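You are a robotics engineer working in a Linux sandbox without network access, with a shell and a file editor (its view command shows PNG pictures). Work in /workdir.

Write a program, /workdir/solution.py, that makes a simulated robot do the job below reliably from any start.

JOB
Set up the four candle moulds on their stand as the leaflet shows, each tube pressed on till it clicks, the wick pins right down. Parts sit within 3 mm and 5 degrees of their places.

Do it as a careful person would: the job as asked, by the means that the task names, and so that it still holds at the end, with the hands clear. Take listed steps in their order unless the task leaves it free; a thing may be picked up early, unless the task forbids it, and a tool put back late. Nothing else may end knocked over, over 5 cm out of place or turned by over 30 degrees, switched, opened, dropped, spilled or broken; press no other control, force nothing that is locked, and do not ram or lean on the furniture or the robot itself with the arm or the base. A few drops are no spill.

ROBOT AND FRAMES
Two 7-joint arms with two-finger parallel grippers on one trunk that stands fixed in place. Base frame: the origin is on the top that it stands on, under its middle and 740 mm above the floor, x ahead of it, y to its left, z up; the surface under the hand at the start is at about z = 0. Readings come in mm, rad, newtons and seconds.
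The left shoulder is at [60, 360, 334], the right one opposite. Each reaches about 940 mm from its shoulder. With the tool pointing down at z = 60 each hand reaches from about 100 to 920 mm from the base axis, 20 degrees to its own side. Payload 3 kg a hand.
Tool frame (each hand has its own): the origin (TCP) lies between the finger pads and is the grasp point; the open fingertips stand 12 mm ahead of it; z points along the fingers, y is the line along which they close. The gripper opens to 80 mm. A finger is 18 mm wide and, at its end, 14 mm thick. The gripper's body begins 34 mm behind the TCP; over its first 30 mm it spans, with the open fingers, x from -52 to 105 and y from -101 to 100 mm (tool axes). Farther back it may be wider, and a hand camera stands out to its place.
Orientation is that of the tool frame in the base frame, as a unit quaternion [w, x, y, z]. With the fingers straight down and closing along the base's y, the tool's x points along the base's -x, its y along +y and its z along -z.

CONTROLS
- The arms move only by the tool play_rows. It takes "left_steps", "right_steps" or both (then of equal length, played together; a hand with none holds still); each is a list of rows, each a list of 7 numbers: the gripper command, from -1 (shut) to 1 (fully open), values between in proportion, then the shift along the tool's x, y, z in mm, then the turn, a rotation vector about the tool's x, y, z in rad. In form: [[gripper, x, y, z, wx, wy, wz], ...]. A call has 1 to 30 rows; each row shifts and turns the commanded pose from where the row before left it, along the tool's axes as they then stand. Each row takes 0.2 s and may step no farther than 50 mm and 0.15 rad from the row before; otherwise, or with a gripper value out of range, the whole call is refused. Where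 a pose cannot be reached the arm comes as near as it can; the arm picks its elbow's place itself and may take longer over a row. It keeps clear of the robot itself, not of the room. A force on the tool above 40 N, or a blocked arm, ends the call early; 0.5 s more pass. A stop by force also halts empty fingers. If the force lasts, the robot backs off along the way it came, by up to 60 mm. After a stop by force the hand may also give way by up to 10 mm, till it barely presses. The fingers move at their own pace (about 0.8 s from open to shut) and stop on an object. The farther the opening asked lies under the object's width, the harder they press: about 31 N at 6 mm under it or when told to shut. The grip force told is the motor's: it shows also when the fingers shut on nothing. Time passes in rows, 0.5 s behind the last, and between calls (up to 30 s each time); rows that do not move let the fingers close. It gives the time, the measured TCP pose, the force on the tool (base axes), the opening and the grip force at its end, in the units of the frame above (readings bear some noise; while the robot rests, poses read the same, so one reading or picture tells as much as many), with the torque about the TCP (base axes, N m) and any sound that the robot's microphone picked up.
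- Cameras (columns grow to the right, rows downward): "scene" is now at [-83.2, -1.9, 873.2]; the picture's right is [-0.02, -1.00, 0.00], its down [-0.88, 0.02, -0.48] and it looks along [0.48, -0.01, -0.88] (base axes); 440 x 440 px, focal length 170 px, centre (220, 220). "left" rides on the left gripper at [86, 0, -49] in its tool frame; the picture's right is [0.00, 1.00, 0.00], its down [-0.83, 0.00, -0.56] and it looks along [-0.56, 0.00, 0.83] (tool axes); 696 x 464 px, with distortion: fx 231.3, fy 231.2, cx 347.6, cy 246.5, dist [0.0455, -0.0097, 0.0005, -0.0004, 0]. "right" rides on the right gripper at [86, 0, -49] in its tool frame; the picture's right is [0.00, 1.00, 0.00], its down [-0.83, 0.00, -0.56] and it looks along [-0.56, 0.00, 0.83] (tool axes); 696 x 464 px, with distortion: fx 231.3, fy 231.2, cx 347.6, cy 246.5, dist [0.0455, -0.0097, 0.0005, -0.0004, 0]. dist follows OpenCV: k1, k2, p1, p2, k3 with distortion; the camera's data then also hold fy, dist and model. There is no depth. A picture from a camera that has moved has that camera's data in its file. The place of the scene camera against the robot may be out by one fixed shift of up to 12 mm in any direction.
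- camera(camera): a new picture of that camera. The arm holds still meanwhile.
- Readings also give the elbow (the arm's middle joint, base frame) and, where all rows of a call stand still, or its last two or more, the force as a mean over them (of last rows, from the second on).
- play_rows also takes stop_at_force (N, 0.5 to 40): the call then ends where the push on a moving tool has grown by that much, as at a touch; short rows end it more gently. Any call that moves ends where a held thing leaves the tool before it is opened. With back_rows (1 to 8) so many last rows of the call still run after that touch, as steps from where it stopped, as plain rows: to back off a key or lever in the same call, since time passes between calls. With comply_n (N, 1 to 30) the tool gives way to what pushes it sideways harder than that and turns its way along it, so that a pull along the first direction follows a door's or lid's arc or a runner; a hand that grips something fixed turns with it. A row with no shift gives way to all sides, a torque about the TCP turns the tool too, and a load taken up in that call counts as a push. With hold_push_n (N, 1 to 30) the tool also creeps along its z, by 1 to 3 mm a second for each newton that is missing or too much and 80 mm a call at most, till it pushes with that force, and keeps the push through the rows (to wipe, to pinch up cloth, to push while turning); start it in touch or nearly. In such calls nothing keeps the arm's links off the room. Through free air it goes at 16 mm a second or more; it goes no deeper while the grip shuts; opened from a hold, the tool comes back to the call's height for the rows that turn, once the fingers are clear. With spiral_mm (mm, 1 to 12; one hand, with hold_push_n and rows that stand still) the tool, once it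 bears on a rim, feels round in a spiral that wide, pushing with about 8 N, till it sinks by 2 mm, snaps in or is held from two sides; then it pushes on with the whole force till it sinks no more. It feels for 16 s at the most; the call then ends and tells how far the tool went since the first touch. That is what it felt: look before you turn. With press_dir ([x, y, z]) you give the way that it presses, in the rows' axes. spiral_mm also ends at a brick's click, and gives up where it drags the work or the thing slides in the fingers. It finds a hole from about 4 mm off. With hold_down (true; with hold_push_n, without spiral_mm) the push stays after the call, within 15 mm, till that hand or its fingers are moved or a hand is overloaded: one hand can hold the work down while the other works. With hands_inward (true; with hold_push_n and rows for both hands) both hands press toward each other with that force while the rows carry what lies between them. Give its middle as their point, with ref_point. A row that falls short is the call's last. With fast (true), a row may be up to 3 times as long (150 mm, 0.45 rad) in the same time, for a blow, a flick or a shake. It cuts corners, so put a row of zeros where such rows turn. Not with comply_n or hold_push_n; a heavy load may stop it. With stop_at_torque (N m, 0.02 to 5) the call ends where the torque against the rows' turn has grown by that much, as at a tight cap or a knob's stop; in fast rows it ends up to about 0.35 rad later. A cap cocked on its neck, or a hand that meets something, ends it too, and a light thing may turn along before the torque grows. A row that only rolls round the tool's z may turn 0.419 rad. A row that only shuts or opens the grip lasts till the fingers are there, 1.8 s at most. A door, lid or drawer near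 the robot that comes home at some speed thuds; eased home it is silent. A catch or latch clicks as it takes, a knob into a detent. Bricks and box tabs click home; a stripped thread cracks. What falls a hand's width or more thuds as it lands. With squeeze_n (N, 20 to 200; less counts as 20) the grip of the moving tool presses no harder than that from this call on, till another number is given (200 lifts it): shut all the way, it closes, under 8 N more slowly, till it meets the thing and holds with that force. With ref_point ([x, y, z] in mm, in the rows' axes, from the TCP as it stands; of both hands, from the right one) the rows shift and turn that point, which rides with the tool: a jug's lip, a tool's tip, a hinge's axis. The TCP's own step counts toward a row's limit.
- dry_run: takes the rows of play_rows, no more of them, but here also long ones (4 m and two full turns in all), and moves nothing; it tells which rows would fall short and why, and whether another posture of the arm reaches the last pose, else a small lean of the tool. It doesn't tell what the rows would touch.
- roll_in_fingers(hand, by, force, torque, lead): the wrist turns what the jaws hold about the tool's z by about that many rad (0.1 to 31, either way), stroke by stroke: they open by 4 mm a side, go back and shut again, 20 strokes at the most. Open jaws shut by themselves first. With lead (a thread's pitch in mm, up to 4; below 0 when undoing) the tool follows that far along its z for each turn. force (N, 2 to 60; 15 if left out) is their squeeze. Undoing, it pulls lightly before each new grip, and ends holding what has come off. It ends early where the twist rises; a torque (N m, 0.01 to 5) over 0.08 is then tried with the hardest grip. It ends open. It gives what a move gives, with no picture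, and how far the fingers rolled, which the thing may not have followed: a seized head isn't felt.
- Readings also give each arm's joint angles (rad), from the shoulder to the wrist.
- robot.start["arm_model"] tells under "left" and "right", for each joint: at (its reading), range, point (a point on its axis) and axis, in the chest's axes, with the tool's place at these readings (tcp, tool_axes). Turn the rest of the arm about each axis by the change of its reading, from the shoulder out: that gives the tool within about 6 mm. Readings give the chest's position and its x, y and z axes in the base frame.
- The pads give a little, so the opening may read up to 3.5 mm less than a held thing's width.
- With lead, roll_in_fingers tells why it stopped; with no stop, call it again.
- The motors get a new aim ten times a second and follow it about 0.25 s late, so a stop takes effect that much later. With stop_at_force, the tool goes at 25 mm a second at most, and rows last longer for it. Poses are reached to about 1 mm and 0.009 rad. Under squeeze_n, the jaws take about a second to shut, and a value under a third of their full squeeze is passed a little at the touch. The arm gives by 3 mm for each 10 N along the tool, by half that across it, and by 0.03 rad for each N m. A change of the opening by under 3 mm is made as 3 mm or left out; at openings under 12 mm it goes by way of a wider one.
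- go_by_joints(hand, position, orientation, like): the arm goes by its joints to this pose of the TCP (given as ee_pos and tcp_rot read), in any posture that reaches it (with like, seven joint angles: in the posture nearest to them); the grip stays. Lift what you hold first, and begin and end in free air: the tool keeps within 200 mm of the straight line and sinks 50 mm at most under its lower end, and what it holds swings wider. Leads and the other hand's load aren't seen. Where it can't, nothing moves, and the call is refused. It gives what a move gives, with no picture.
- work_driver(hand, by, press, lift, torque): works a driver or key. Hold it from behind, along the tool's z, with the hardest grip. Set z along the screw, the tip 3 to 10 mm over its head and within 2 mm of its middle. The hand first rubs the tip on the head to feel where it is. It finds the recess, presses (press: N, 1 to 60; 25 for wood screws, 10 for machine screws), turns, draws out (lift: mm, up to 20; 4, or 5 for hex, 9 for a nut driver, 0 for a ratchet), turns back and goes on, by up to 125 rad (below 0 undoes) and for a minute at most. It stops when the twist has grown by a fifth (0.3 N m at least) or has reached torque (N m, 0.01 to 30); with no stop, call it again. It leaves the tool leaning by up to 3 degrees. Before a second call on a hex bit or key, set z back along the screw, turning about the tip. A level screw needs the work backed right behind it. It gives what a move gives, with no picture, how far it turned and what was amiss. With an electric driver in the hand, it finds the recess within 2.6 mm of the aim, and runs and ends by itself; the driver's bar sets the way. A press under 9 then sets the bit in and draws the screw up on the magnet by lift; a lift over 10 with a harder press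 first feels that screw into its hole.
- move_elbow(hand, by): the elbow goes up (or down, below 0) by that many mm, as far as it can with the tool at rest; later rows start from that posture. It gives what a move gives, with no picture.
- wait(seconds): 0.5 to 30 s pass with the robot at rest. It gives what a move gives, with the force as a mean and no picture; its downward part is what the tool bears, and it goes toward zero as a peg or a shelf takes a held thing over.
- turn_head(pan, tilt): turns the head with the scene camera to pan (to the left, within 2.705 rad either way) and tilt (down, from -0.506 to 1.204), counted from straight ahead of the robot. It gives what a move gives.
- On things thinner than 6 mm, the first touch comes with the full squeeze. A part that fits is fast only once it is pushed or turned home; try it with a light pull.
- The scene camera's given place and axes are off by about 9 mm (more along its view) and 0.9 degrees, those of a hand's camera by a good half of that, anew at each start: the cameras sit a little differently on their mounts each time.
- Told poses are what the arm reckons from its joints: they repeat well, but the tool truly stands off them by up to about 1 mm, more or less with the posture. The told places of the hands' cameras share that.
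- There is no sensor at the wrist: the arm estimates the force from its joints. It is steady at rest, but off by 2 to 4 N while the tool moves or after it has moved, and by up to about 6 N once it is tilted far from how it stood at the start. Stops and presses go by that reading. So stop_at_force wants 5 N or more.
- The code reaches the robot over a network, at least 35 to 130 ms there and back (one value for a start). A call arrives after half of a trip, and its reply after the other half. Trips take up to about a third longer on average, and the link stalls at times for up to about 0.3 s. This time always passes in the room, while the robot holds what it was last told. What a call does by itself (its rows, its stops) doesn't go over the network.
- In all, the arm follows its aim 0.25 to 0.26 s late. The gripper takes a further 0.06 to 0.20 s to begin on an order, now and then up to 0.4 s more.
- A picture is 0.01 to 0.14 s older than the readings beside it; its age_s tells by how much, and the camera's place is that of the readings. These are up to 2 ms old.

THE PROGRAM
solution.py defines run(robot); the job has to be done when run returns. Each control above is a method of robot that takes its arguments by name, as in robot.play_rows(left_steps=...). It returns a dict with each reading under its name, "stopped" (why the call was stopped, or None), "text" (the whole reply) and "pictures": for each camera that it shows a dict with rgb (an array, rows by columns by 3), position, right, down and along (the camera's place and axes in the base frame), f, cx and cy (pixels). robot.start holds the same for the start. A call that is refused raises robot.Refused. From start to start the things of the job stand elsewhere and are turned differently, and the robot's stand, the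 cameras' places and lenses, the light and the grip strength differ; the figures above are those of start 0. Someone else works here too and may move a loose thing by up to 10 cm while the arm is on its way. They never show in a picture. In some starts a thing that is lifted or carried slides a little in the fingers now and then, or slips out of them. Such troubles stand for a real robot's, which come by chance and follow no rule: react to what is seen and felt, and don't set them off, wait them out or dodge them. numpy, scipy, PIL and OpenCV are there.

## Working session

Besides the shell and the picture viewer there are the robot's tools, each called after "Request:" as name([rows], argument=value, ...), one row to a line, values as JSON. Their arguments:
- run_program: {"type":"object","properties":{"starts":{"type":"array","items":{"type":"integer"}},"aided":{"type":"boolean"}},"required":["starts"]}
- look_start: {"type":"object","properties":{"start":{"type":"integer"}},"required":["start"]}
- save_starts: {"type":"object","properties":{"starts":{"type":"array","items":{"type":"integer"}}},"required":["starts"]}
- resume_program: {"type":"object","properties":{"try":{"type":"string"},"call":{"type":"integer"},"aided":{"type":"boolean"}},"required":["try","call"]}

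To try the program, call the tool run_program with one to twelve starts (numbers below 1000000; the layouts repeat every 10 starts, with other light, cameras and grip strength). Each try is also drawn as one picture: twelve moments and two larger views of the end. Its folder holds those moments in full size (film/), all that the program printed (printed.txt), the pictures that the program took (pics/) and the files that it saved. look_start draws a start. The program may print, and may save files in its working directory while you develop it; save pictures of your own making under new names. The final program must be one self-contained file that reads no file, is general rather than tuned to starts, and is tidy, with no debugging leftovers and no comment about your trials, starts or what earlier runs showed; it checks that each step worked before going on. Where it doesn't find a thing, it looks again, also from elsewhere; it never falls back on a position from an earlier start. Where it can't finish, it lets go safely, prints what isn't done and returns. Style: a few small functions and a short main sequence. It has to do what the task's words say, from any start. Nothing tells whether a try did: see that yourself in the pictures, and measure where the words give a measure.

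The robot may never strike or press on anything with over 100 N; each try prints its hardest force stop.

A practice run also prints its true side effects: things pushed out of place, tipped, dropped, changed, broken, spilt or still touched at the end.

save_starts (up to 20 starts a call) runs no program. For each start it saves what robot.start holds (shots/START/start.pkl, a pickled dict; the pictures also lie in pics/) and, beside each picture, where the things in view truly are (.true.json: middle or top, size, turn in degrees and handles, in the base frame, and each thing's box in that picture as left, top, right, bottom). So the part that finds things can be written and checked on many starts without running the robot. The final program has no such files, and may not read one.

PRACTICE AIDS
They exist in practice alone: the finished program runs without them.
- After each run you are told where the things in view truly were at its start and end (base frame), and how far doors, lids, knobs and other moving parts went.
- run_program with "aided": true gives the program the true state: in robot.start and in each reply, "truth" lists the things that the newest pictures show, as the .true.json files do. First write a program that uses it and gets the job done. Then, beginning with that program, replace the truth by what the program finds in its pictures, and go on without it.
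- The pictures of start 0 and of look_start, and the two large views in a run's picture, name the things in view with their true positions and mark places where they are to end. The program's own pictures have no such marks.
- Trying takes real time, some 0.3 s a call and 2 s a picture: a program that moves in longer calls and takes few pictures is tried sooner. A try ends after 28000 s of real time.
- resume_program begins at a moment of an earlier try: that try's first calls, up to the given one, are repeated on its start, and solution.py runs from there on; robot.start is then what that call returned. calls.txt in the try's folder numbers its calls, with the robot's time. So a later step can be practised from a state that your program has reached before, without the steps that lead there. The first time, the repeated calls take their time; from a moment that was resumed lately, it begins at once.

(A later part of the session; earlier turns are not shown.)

View /workdir/runs/002_start1/pics/000_scene.png

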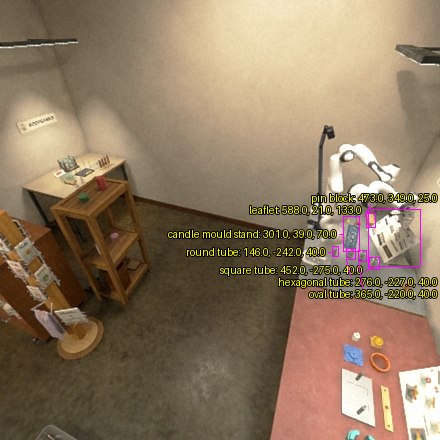

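```bash
cd /workdir; mkdir -p dev; cat > dev/lib0.py <<'EOF'
import numpy as np, pickle
from scipy.spatial.transform import Rotation as Rot

def rot_of(q):
    return Rot.from_quat([q[1], q[2], q[3], q[0]]).as_matrix()

def down(yaw=0.0, pitch=0.0):
    """yaw deg about base z; pitch deg: fingers lean forward (+x)"""
    return Rot.from_euler('z', yaw, degrees=True).as_matrix() @ Rot.from_euler('y', -pitch, degrees=True).as_matrix() @ np.diag([-1., 1., -1.])

class Bot:
    def __init__(s, robot):
        s.r = robot; s.last = robot.start; s.grip = {'left': 1.0, 'right': 1.0}; s.n = 0
    def pose(s, h):
        return np.array(s.last[h + '_ee_pos'], float), rot_of(s.last[h + '_tcp_rot'])
    def rows(s, h, p, R, step=45., turn=0.14, start=None):
        p0, R0 = start or s.pose(h)
        w = Rot.from_matrix(R0.T @ R).as_rotvec()
        n = max(1, int(np.ceil(max(np.linalg.norm(p - p0) / step, np.linalg.norm(w) / turn))))
        out = []; Rc = R0
        for i in range(n):
            out.append([s.grip[h], *(Rc.T @ (p - p0) / n), *(w / n)])
            Rc = Rc @ Rot.from_rotvec(w / n).as_matrix()
        return [[float(v) for v in r] for r in out]
    def play(s, h, rows, **k):
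        for i in range(0, len(rows), 30):
            s.last = s.r.play_rows(**{h + '_steps': rows[i:i + 30]}, **k)
            if s.last['stopped']:
                print('stopped:', s.last['stopped']); break
        return s.last
    def move(s, h, p, R=None, step=45., **k):
        p = np.array(p, float)
        if R is None: R = s.pose(h)[1]
        r = s.play(h, s.rows(h, p, R, step), **k)
        q, Q = s.pose(h)
        print(h, 'to', p.round(1), 'err', (q - p).round(1), 'ang', np.degrees(np.linalg.norm(Rot.from_matrix(Q.T @ R).as_rotvec())).round(2), 'F', r[h + '_force'], 't', r['time_s'])
        return r
    def set_grip(s, h, w, **k):
        s.grip[h] = float(np.clip(w / 40. - 1, -1, 1))
        r = s.play(h, [[s.grip[h], 0, 0, 0, 0, 0, 0]], **k)
        print(h, 'grip', w, '->', r[h + '_width'], r[h + '_grip_force'])
        return r
    def pic(s, cam, tag=''):
        r = s.r.camera(camera=cam)
        d = dict(r['pictures'][cam]); d['truth'] = r.get('truth'); d['cam'] = cam
        d['read'] = {k: v for k, v in s.last.items() if k not in ('pictures', 'truth', 'arm_model')}
        pickle.dump(d, open(f'p{s.n:02d}_{cam}_{tag}.pkl', 'wb')); s.n += 1
        return r
def truth(r):
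    out = {}
    for t in r['truth']:
        out.setdefault(t['name'], []).append(t)
    return out
EOF
cat dev/lib0.py > solution.py; cat >> solution.py <<'EOF'

def run(robot):
    b = Bot(robot)
    print(robot.start['truth'][:2])
    r = b.move('right', [400, -106, 340], down())
    print(r.keys()); print(r['text'])
    r = b.pic('right', 'a'); print(r.keys(), r['text'])
    b.move('right', [440, -106, 280], down(0, 25)); b.pic('right', 'leaf')
    for y in (30, -60, -150, -240):
        b.move('right', [480, y, 250], down(0, 25)); b.pic('right', 'leaf')
    for y in (-240, -106, 30):
        b.move('right', [435, y, 175], down(0, 25)); b.pic('right', 'leaf')
    b.move('right', [380, -106, 260], down(0, 0)); b.pic('right', 'x')
    b.move('right', [300, -270, 220], down(0, -20)); b.pic('right', 'tubes')
    b.move('right', [230, -270, 130], down(0, 0)); b.pic('right', 'tubes')
    b.move('right', [300, -300, 300], down(0, 0))
    b.move('left', [400, 300, 230], down(0, -20)); b.pic('left', 'feet')
    b.move('left', [345, 330, 70], down(0, 0)); b.pic('left', 'feet')
    b.move('left', [450, 330, 200], down(0, 0)); b.pic('left', 'pins')
    b.move('left', [330, 34, 230], down(0, -20)); b.pic('left', 'stand')
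    b.move('left', [300, 150, 190], down(0, 0)); b.pic('left', 'stand')
    b.move('left', [203, 200, 150], down(0, 0)); b.pic('left', 'bar')
    b.move('left', [203, 270, 60], down(0, 0)); b.pic('left', 'bar')
    b.move('left', [203, 270, 250], down(0, 0))
EOF
```

```text
(no output)
```

Request:
run_program(starts=[0], aided=true)

```text
start 0: the program ran to its end; ended at 32 s after 40 calls; force stops 0; side effects: none; picture: runs/003_start0/film.png
truly, at the start (base frame, mm): candle mould stand middle [322.0, 34.0, 70.0], turned -88.0 degrees; round foot middle [466.0, 178.0, 13.0], turned -63.0 degrees; square foot middle [297.0, 291.0, 13.0], turned -84.0 degrees; hexagonal foot middle [345.0, 366.0, 13.0], turned -77.0 degrees; oval foot middle [412.0, 369.0, 13.0], turned -86.0 degrees; wick bar middle [203.0, 129.0, 7.0], turned -95.0 degrees; wick pin middle [564.0, 365.0, 77.0], turned -122.0 degrees; wick pin middle [543.0, 331.0, 77.0], turned -122.0 degrees; wick pin middle [522.0, 296.0, 77.0], turned -122.0 degrees; wick pin middle [501.0, 262.0, 77.0], turned -122.0 degrees; round tube middle [192.0, -282.0, 40.0], turned -105.0 degrees; square tube middle [365.0, -338.0, 40.0], turned -111.0 degrees; hexagonal tube middle [227.0, -177.0, 40.0], turned -87.0 degrees; oval tube middle [246.0, -287.0, 40.0], turned -84.0 degrees; leaflet middle [552.0, -106.0, 133.0], turned -89.0 degrees; pin block middle [531.0, 313.0, 25.0], turned -122.0 degrees
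truly, at the end (base frame, mm): candle mould stand middle [322.0, 34.0, 70.0], turned -88.0 degrees; round foot middle [466.0, 178.0, 13.0], turned -63.0 degrees; square foot middle [297.0, 291.0, 13.0], turned -84.0 degrees; hexagonal foot middle [345.0, 366.0, 13.0], turned -77.0 degrees; oval foot middle [412.0, 369.0, 13.0], turned -86.0 degrees; wick bar middle [203.0, 129.0, 7.0], turned -95.0 degrees; wick pin middle [564.0, 365.0, 77.0], turned -122.0 degrees; wick pin middle [543.0, 331.0, 77.0], turned -122.0 degrees; wick pin middle [522.0, 296.0, 77.0], turned -122.0 degrees; wick pin middle [501.0, 262.0, 77.0], turned -122.0 degrees; round tube middle [192.0, -282.0, 40.0], turned -105.0 degrees; square tube middle [365.0, -338.0, 40.0], turned -111.0 degrees; hexagonal tube middle [227.0, -177.0, 40.0], turned -87.0 degrees; oval tube middle [246.0, -287.0, 40.0], turned -84.0 degrees; pin block middle [531.0, 313.0, 25.0], turned -122.0 degrees; leaflet middle [552.0, -106.0, 133.0], turned -89.0 degrees
 [443.4, 383.2, 359.2]
left_tcp_rot: [-0.001, 0.0, 1.0, 0.0]
left_force: [2.2, 1.5, -0.9]
left_wrist_torque: [-0.16, 0.24, 0.03]
left_width: 80.0
left_grip_force: 0.1
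left_joint angles: [-0.075, -0.527, 0.014, 2.52, 0.007, 1.15, -0.066]
left_elbow: [-27.9, 352.0, 648.9]
right_ee_pos: [399.8, -106.6, 339.8]
right_tcp_rot: [0.003, 0.0, 1.0, 0.001]
right_force: [-0.6, -0.7, 0.2]
right_wrist_torque: [0.3, -0.22, -0.15]
right_width: 80.0
right_grip_force: 0.1
right_joint angles: [0.469, -0.387, 0.161, 2.452, 0.066, 1.068, 0.586]
right_elbow: [15.2, -368.1, 657.0]
right joints allow a turn about the tool's z of: [1.571, -5.061]
chest position: [-0.1, 0.1, 334.0]
chest axes: [[1.0, -0.0001, 0.0], [0.0001, 1.0, 0.0], [0.0, 0.0, 1.0]]
head pan, tilt: [-0.024, 1.072]
dict_keys(['stopped', 'text', 'taken', 'truth', 'pictures']) taken
right to [ 440. -106.  280.] err [-0.2  1.   0.1] ang 0.56 F [-1.2, 0.6, 2.2] t 3.5
right to [480.  30. 250.] err [-0.4 -0.2 -0.9] ang 0.17 F [-0.8, 0.0, 0.1] t 4.9
right to [480. -60. 250.] err [-0.4 -1.1  0.8] ang 0.49 F [-0.2, 0.0, 1.9] t 6.0
right to [ 480. -150.  250.] err [-0.2  0.7  0.7] ang 0.24 F [-2.7, -0.4, 1.8] t 7.0
right to [ 480. -240.  250.] err [-0.5  0.   0.3] ang 0.24 F [-1.3, 1.4, 0.7] t 8.3
right to [ 435. -240.  175.] err [0.4 0.1 0.3] ang 0.48 F [-1.0, 0.5, 1.9] t 9.6
right to [ 435. -106.  175.] err [-0.2  0.   0.1] ang 0.13 F [-0.6, 0.3, 0.9] t 11.0
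right to [435.  30. 175.] err [-0.3  0.4 -0.2] ang 0.23 F [-1.1, -1.2, 0.4] t 12.4
right to [ 380. -106.  260.] err [ 0.5 -0.2  0.3] ang 0.73 F [1.1, 0.7, 0.4] t 14.2
right to [ 300. -270.  220.] err [-0.4 -0.9  1. ] ang 0.18 F [3.0, 0.5, 0.5] t 15.9
right to [ 230. -270.  130.] err [32.  -0.3 42. ] ang 9.54 F [-0.6, 1.1, 0.3] t 18.0
right to [ 300. -300.  300.] err [-0.3 -1.7  0. ] ang 0.41 F [-1.0, 0.8, -0.2] t 19.5
left to [400. 300. 230.] err [-0.1  0.   0. ] ang 0.26 F [-1.7, -0.2, -0.3] t 20.9
left to [345. 330.  70.] err [0.4 0.4 0.4] ang 0.36 F [-1.3, 1.2, -0.5] t 24.1
left to [450. 330. 200.] err [ 0.1  0.6 -0.1] ang 0.23 F [-1.4, 0.7, -1.2] t 25.6
left to [330.  34. 230.] err [-0.9 -0.6  0.9] ang 0.14 F [-1.0, 1.1, -1.4] t 27.8
left to [300. 150. 190.] err [ 0.3  0.7 -0.8] ang 0.72 F [0.8, -0.7, 0.2] t 29.2
left to [203. 200. 150.] err [ 37.2 -19.1  15.2] ang 0.26 F [-1.5, 0.0, -0.3] t 30.7
left to [203. 270.  60.] err [ 37.2 -89.4 104.1] ang 0.11 F [-1.7, 1.0, -0.7] t 31.6
left to [203. 270. 250.] err [ 37.4 -87.3 -82.9] ang 0.58 F [-2.1, 0.7, -0.3] t 32.4
```

```bash
cd /workdir; ls runs/003_start0 runs/003_start0/pics; head -c 3000 runs/003_start0/printed.txt; cat runs/003_start0/calls.txt | head -50
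```

```text
runs/003_start0:
calls.txt
film
film.png
p00_right_a.pkl
p01_right_leaf.pkl
p02_right_leaf.pkl
p03_right_leaf.pkl
p04_right_leaf.pkl
p05_right_leaf.pkl
p06_right_leaf.pkl
p07_right_leaf.pkl
p08_right_leaf.pkl
p09_right_x.pkl
p10_right_tubes.pkl
p11_right_tubes.pkl
p12_left_feet.pkl
p13_left_feet.pkl
p14_left_pins.pkl
p15_left_stand.pkl
p16_left_stand.pkl
p17_left_bar.pkl
p18_left_bar.pkl
pics
printed.txt
solution.py

runs/003_start0/pics:
000_left.json
000_left.png
000_right.json
000_right.png
000_scene.json
000_scene.png
002_right.json
002_right.png
004_right.json
004_right.png
006_right.json
006_right.png
009_right.json
009_right.png
011_right.json
011_right.png
013_right.json
013_right.png
015_right.json
015_right.png
017_right.json
017_right.png
020_right.json
020_right.png
022_right.json
022_right.png
024_right.json
024_right.png
027_right.json
027_right.png
030_left.json
030_left.png
033_left.json
033_left.png
035_left.json
035_left.png
037_left.json
037_left.png
040_left.json
040_left.png
042_left.json
042_left.png
044_left.json
044_left.png
[{'name': 'candle mould stand', 'centre': [322.0, 34.0, 70.0], 'size': [360.0, 96.0, 140.0], 'yaw': -88.0, 'tilt': 0, 'foot_top_z': [0.0, 140.0]}, {'name': 'round foot', 'centre': [466.0, 178.0, 13.0], 'size': [50.0, 50.0, 26.0], 'yaw': -63.0, 'tilt': 0, 'foot_top_z': [0.0, 26.0]}]
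right to [ 400. -106.  340.] err [-0.2 -0.6 -0.2] ang 0.36 F [-0.6, -0.7, 0.2] t 2.0
dict_keys(['stopped', 'text', 'time_s', 'left_ee_pos', 'left_tcp_rot', 'left_force', 'left_wrist_torque', 'left_width', 'left_grip_force', 'left_joint angles', 'left_elbow', 'right_ee_pos', 'right_tcp_rot', 'right_force', 'right_wrist_torque', 'right_width', 'right_grip_force', 'right_joint angles', 'right_elbow', "right joints allow a turn about the tool's z of", 'chest position', 'chest axes', 'head pan, tilt', 'truth', 'pictures'])
time_s: 2.0
left_ee_pos: [443.4, 383.2, 359.2]
left_tcp_rot: [-0.001, 0.0, 1.0, 0.0]
left_force: [2.2, 1.5, -0.9]
left_wrist_torque: [-0.16, 0.24, 0.03]
left_width: 80.0
left_grip_force: 0.1
left_joint angles: [-0.075, -0.527, 0.014, 2.52, 0.007, 1.15, -0.066]
left_elbow: [-27.9, 352.0, 648.9]
right_ee_pos: [399.8, -106.6, 339.8]
right_tcp_rot: [0.003, 0.0, 1.0, 0.001]
right_force: [-0.6, -0.7, 0.2]
right_wrist_torque: [0.3, -0.22, -0.15]
right_width: 80.0
right_grip_force: 0.1
right_joint angles: [0.469, -0.387, 0.161, 2.452, 0.066, 1.068, 0.586]
right_elbow: [15.2, -368.1, 657.0]
right joints allow a turn about the tool's z of: [1.571, -5.061]
chest position: [-0.1, 0.1, 334.0]
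chest axes: [[1.0, -0.0001, 0.0], [0.0001, 1.0, 0.0], [0.0, 0.0, 1.0]]
head pan, tilt: [-0.024, 1.072]
dict_keys(['stopped', 'text', 'taken', 'truth', 'pictures']) taken
right to [ 440. -106.  280.] err [-0.2  1.   0.1] ang 0.56 F [-1.2, 0.6, 2.2] t 3.5
right to [480.  30. 250.] err [-0.4 -0.2 -0.9] ang 0.17 F [-0.8, 0.0, 0.1] t 4.9
right to [480. -60. 250.] err [-0.4 -1.1  0.8] ang 0.49 F [-0.2, 0.0, 1.9] t 6.0
right to [ 480. -150.  250.] err [-0.2  0.7  0.7] ang 0.24 F [-2.7, -0.4, 1.8] t 7.0
right to [ 480. -240.  250.] err [-0.5  0.   0.3] ang 0.24 F [-1.3, 1.4, 0.7] t 8.3
right to [ 435. -240.  175.] err [0.4 0.1 0.3] ang 0.48 F [-1.0, 0.5, 1.9] t 9.6
right to [ 435. -106.  175.] err [-0.2  0.   0.1] ang 0.13 F [-0.6, 0.3, 0.9] t 11.0
right to [435.  30. 175.] err [-0.3  0.4 -0.2] ang 0.23 F [-1.1, -1.2, 0.4] t 12.4
right to [ 380. -106.  260.] err [ 0.5 -0.2  0.3] ang 0.73 F [1.1, 0.7, 0.4] t 14.2
right to [ 300. -270.  220.] err [-0.4 -0.9  1. ] ang 0.18 F [3.0, 0.5, 0.5] t 15.9
right to [ 230. -270.  130.] err [32.  -0.3 42. ] ang 9.54 F [-0.6, 1.1, 0.3] t 18.0
right to [ 300. -300.  300.] err [-0.3 -1.7  0. ] ang 0.41 F [-1.0, 0.8, -0.2] t 19.5
left to [400. 300. 230.] err [-0.1  0.   0. ] ang 0.26 F [-1.7, -0.2, -0.3] t 20.9
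left to [345. 330.  70.] err [0.4 0.4 0.4] ang 0.36 F [-1.3, 1.2, -0.5] t 24.1
left to [450. 330. 200.] err [ 0.1  0.6 -0.1] ang 0.23 F [-1.4, 0.7, -1.2] t 25.6
left to [330.  34. 230.] err [-0.9 -0.6  0.9] ang 0.14 F [-1.0, 1.1, -1.4] t 27.8
left 1 2.0 s play_rows
2 2.1 s camera
3 3.5 s play_rows
4 3.5 s camera
5 4.9 s play_rows
6 5.0 s camera
7 6.0 s play_rows
8 6.0 s camera
9 7.0 s play_rows
10 7.1 s camera
11 8.3 s play_rows
12 8.4 s camera
13 9.6 s play_rows
14 9.6 s camera
15 11.0 s play_rows
16 11.0 s camera
17 12.4 s play_rows
18 12.5 s camera
19 14.2 s play_rows
20 14.3 s camera
21 15.9 s play_rows
22 15.9 s camera
23 18.0 s play_rows
24 18.1 s camera
25 19.5 s play_rows
26 20.9 s play_rows
27 20.9 s camera
28 24.1 s play_rows
29 24.2 s camera
30 25.6 s play_rows
31 25.6 s camera
32 27.8 s play_rows
33 27.9 s camera
34 29.2 s play_rows
35 29.3 s camera
36 30.7 s play_rows
37 30.8 s camera
38 31.6 s play_rows
39 31.6 s camera
40 32.4 s play_rows
```

View /workdir/runs/003_start0/film.png

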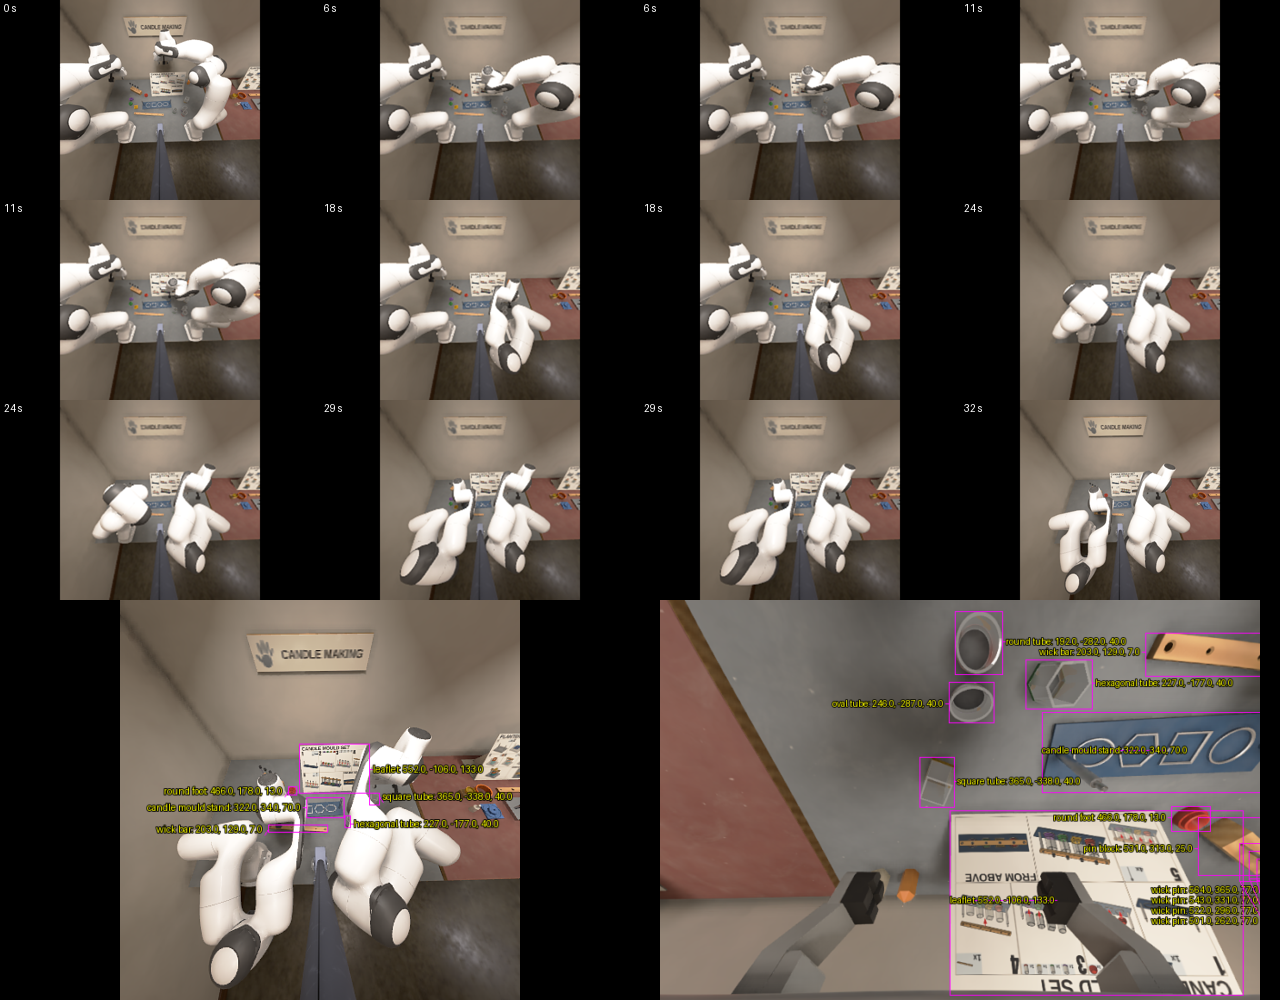

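```bash
cd /workdir; cat > dev/mont.py <<'EOF'
import sys, pickle, glob, numpy as np
from PIL import Image, ImageDraw
# usage: mont.py out cols scale rot files...
out, cols, sc, rot = sys.argv[1], int(sys.argv[2]), float(sys.argv[3]), int(sys.argv[4])
ims=[]
for f in sys.argv[5:]:
    im = Image.fromarray(pickle.load(open(f,'rb'))['rgb']) if f.endswith('.pkl') else Image.open(f).convert('RGB')
    if rot: im=im.rotate(180)
    im=im.resize((int(im.width*sc),int(im.height*sc)),Image.LANCZOS)
    ImageDraw.Draw(im).text((4,4),'/'.join(f.split('/')[-1:]),fill=(255,255,0))
    ims.append(im)
w=max(i.width for i in ims);h=max(i.height for i in ims)
W=Image.new('RGB',(w*min(cols,len(ims)),h*((len(ims)+cols-1)//cols)))
for k,i in enumerate(ims): W.paste(i,((k%cols)*w,(k//cols)*h))
W.save(out)
EOF
R=runs/003_start0; python3 dev/mont.py v/a.png 1 2.2 1 $R/p01*; python3 dev/mont.py v/b.png 2 1.3 1 $R/p02* $R/p03* $R/p04* $R/p05*; python3 dev/mont.py v/c.png 2 1.3 1 $R/p06* $R/p07* $R/p08* $R/p09*
```

```text
(no output)
```

View /workdir/v/a.png

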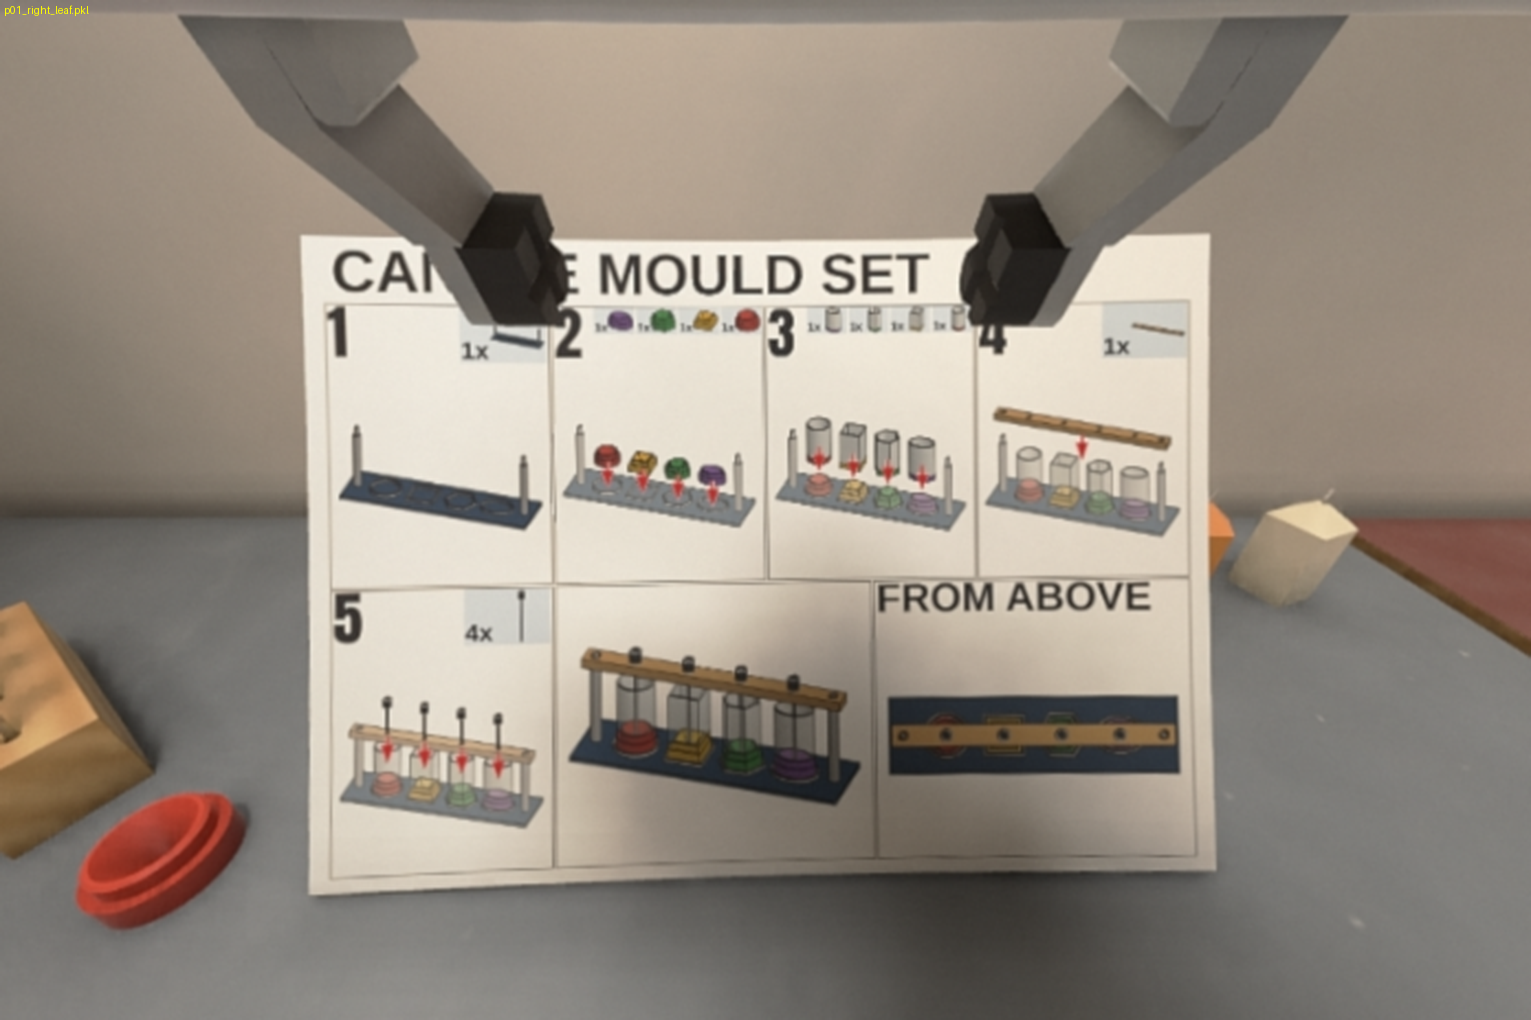

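View /workdir/v/b.png

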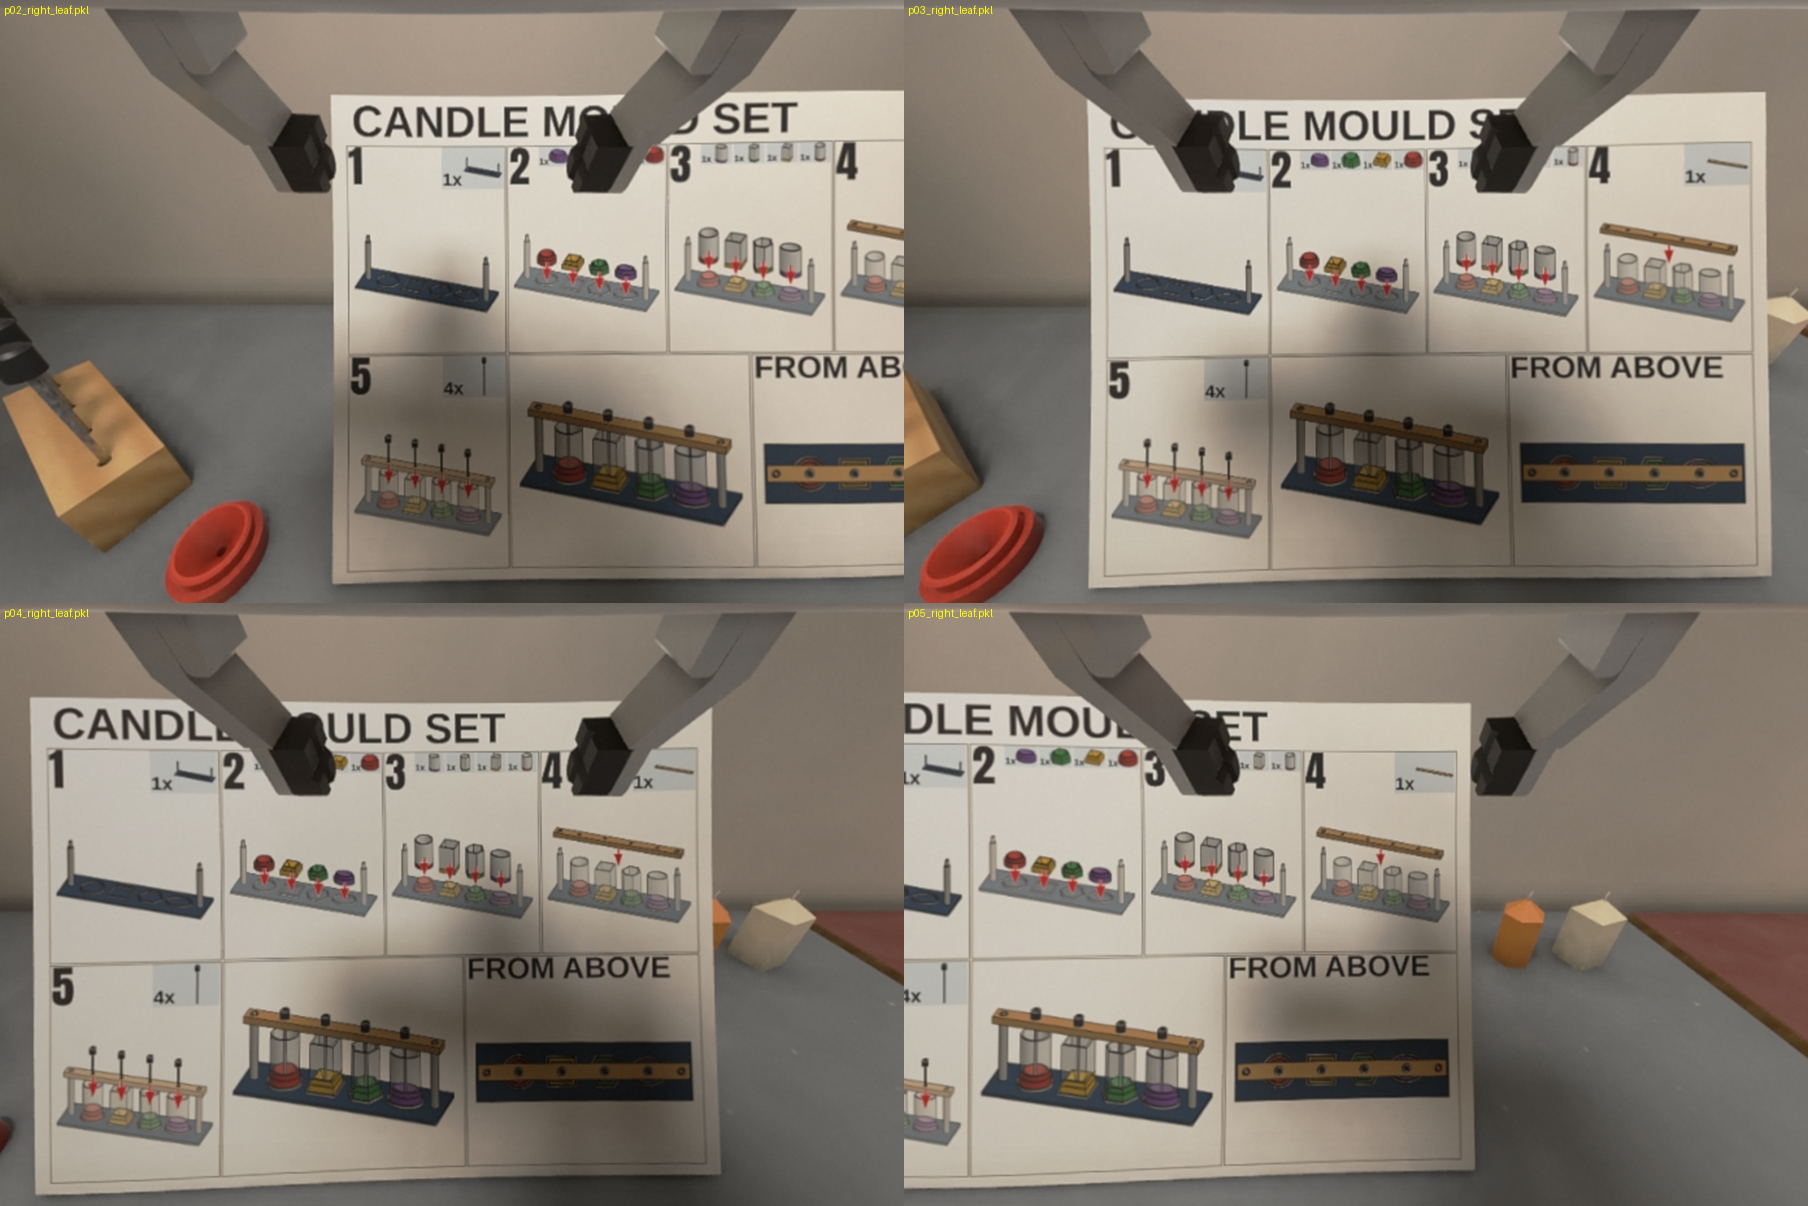

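View /workdir/v/c.png

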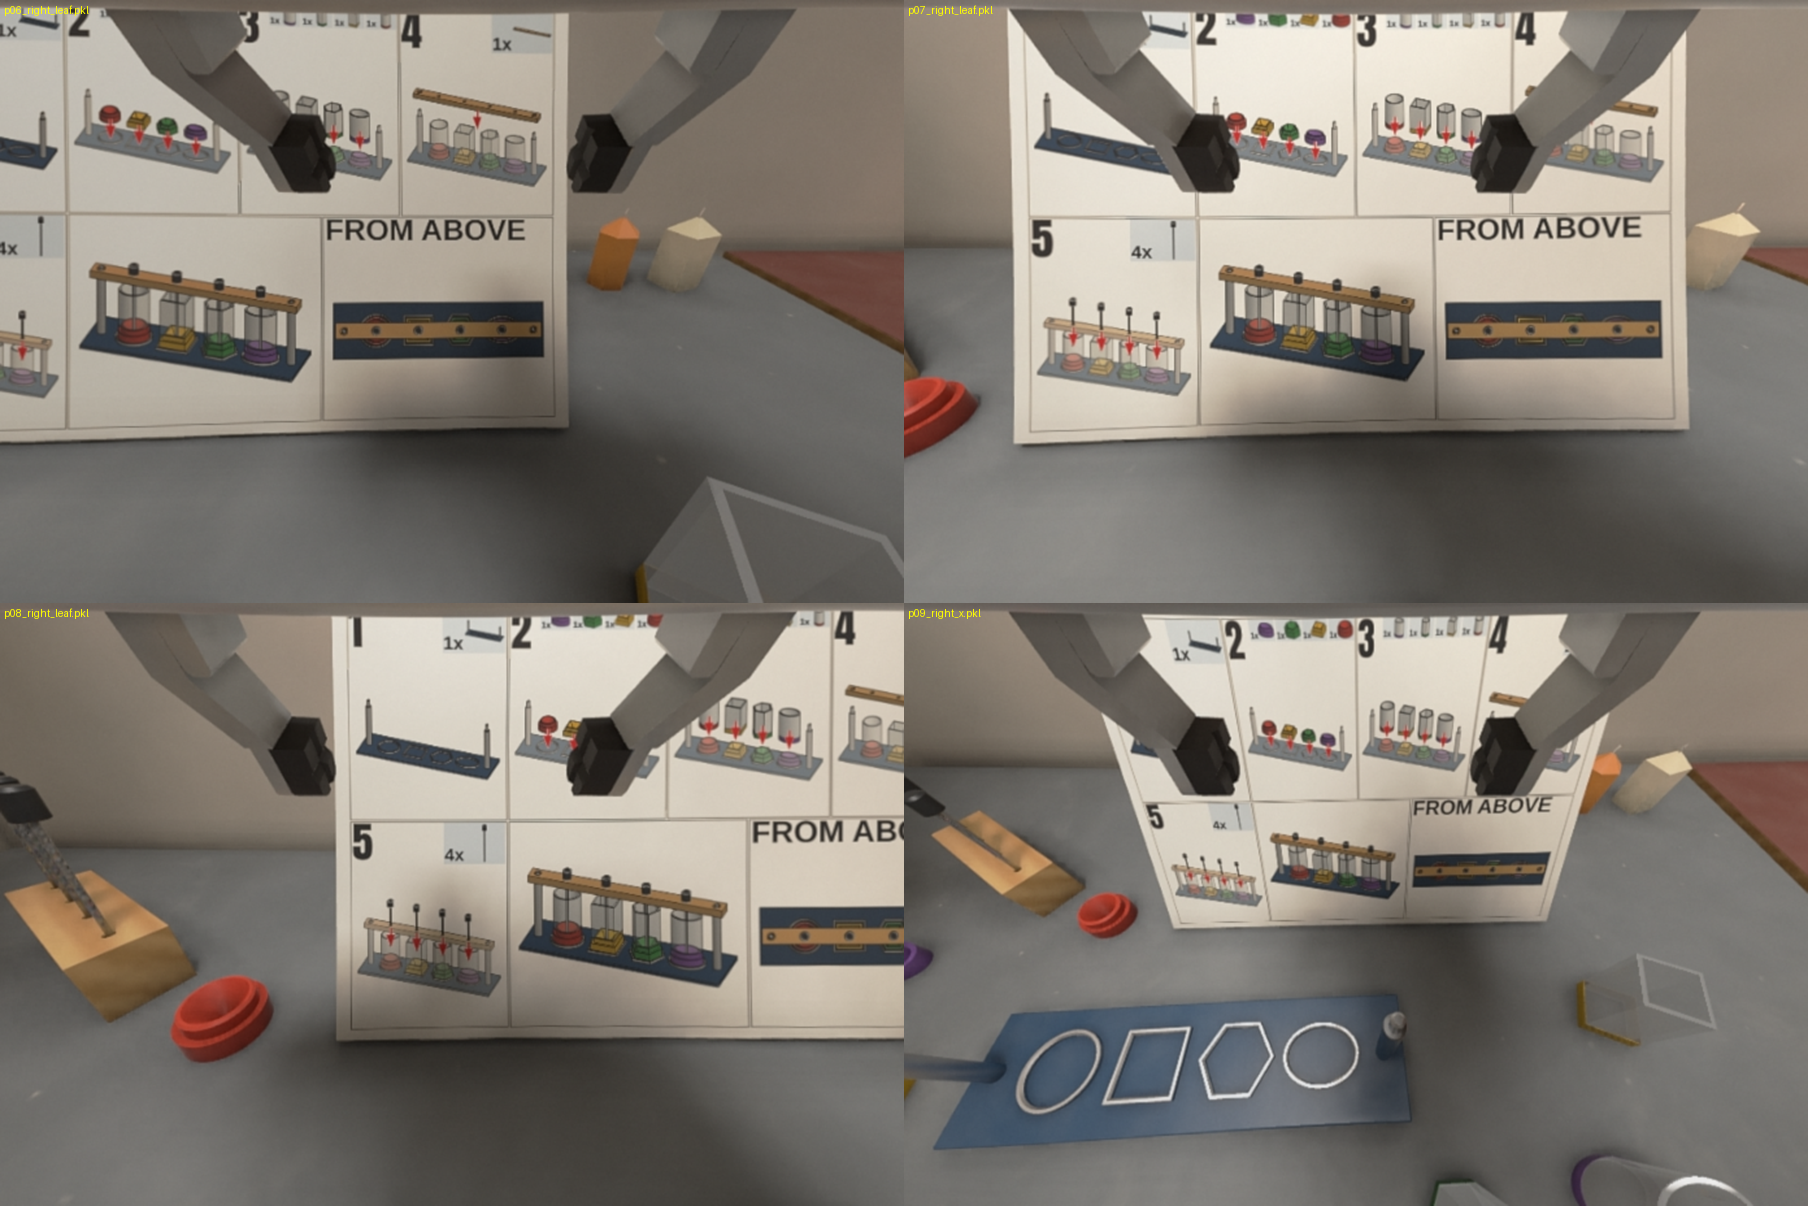

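```bash
cd /workdir; R=runs/003_start0; python3 dev/mont.py v/a.png 2 1.3 1 $R/p10* $R/p11* $R/p12* $R/p13*; python3 dev/mont.py v/b.png 2 1.3 1 $R/p14* $R/p15* $R/p16* $R/p17*
```

```text
(no output)
```

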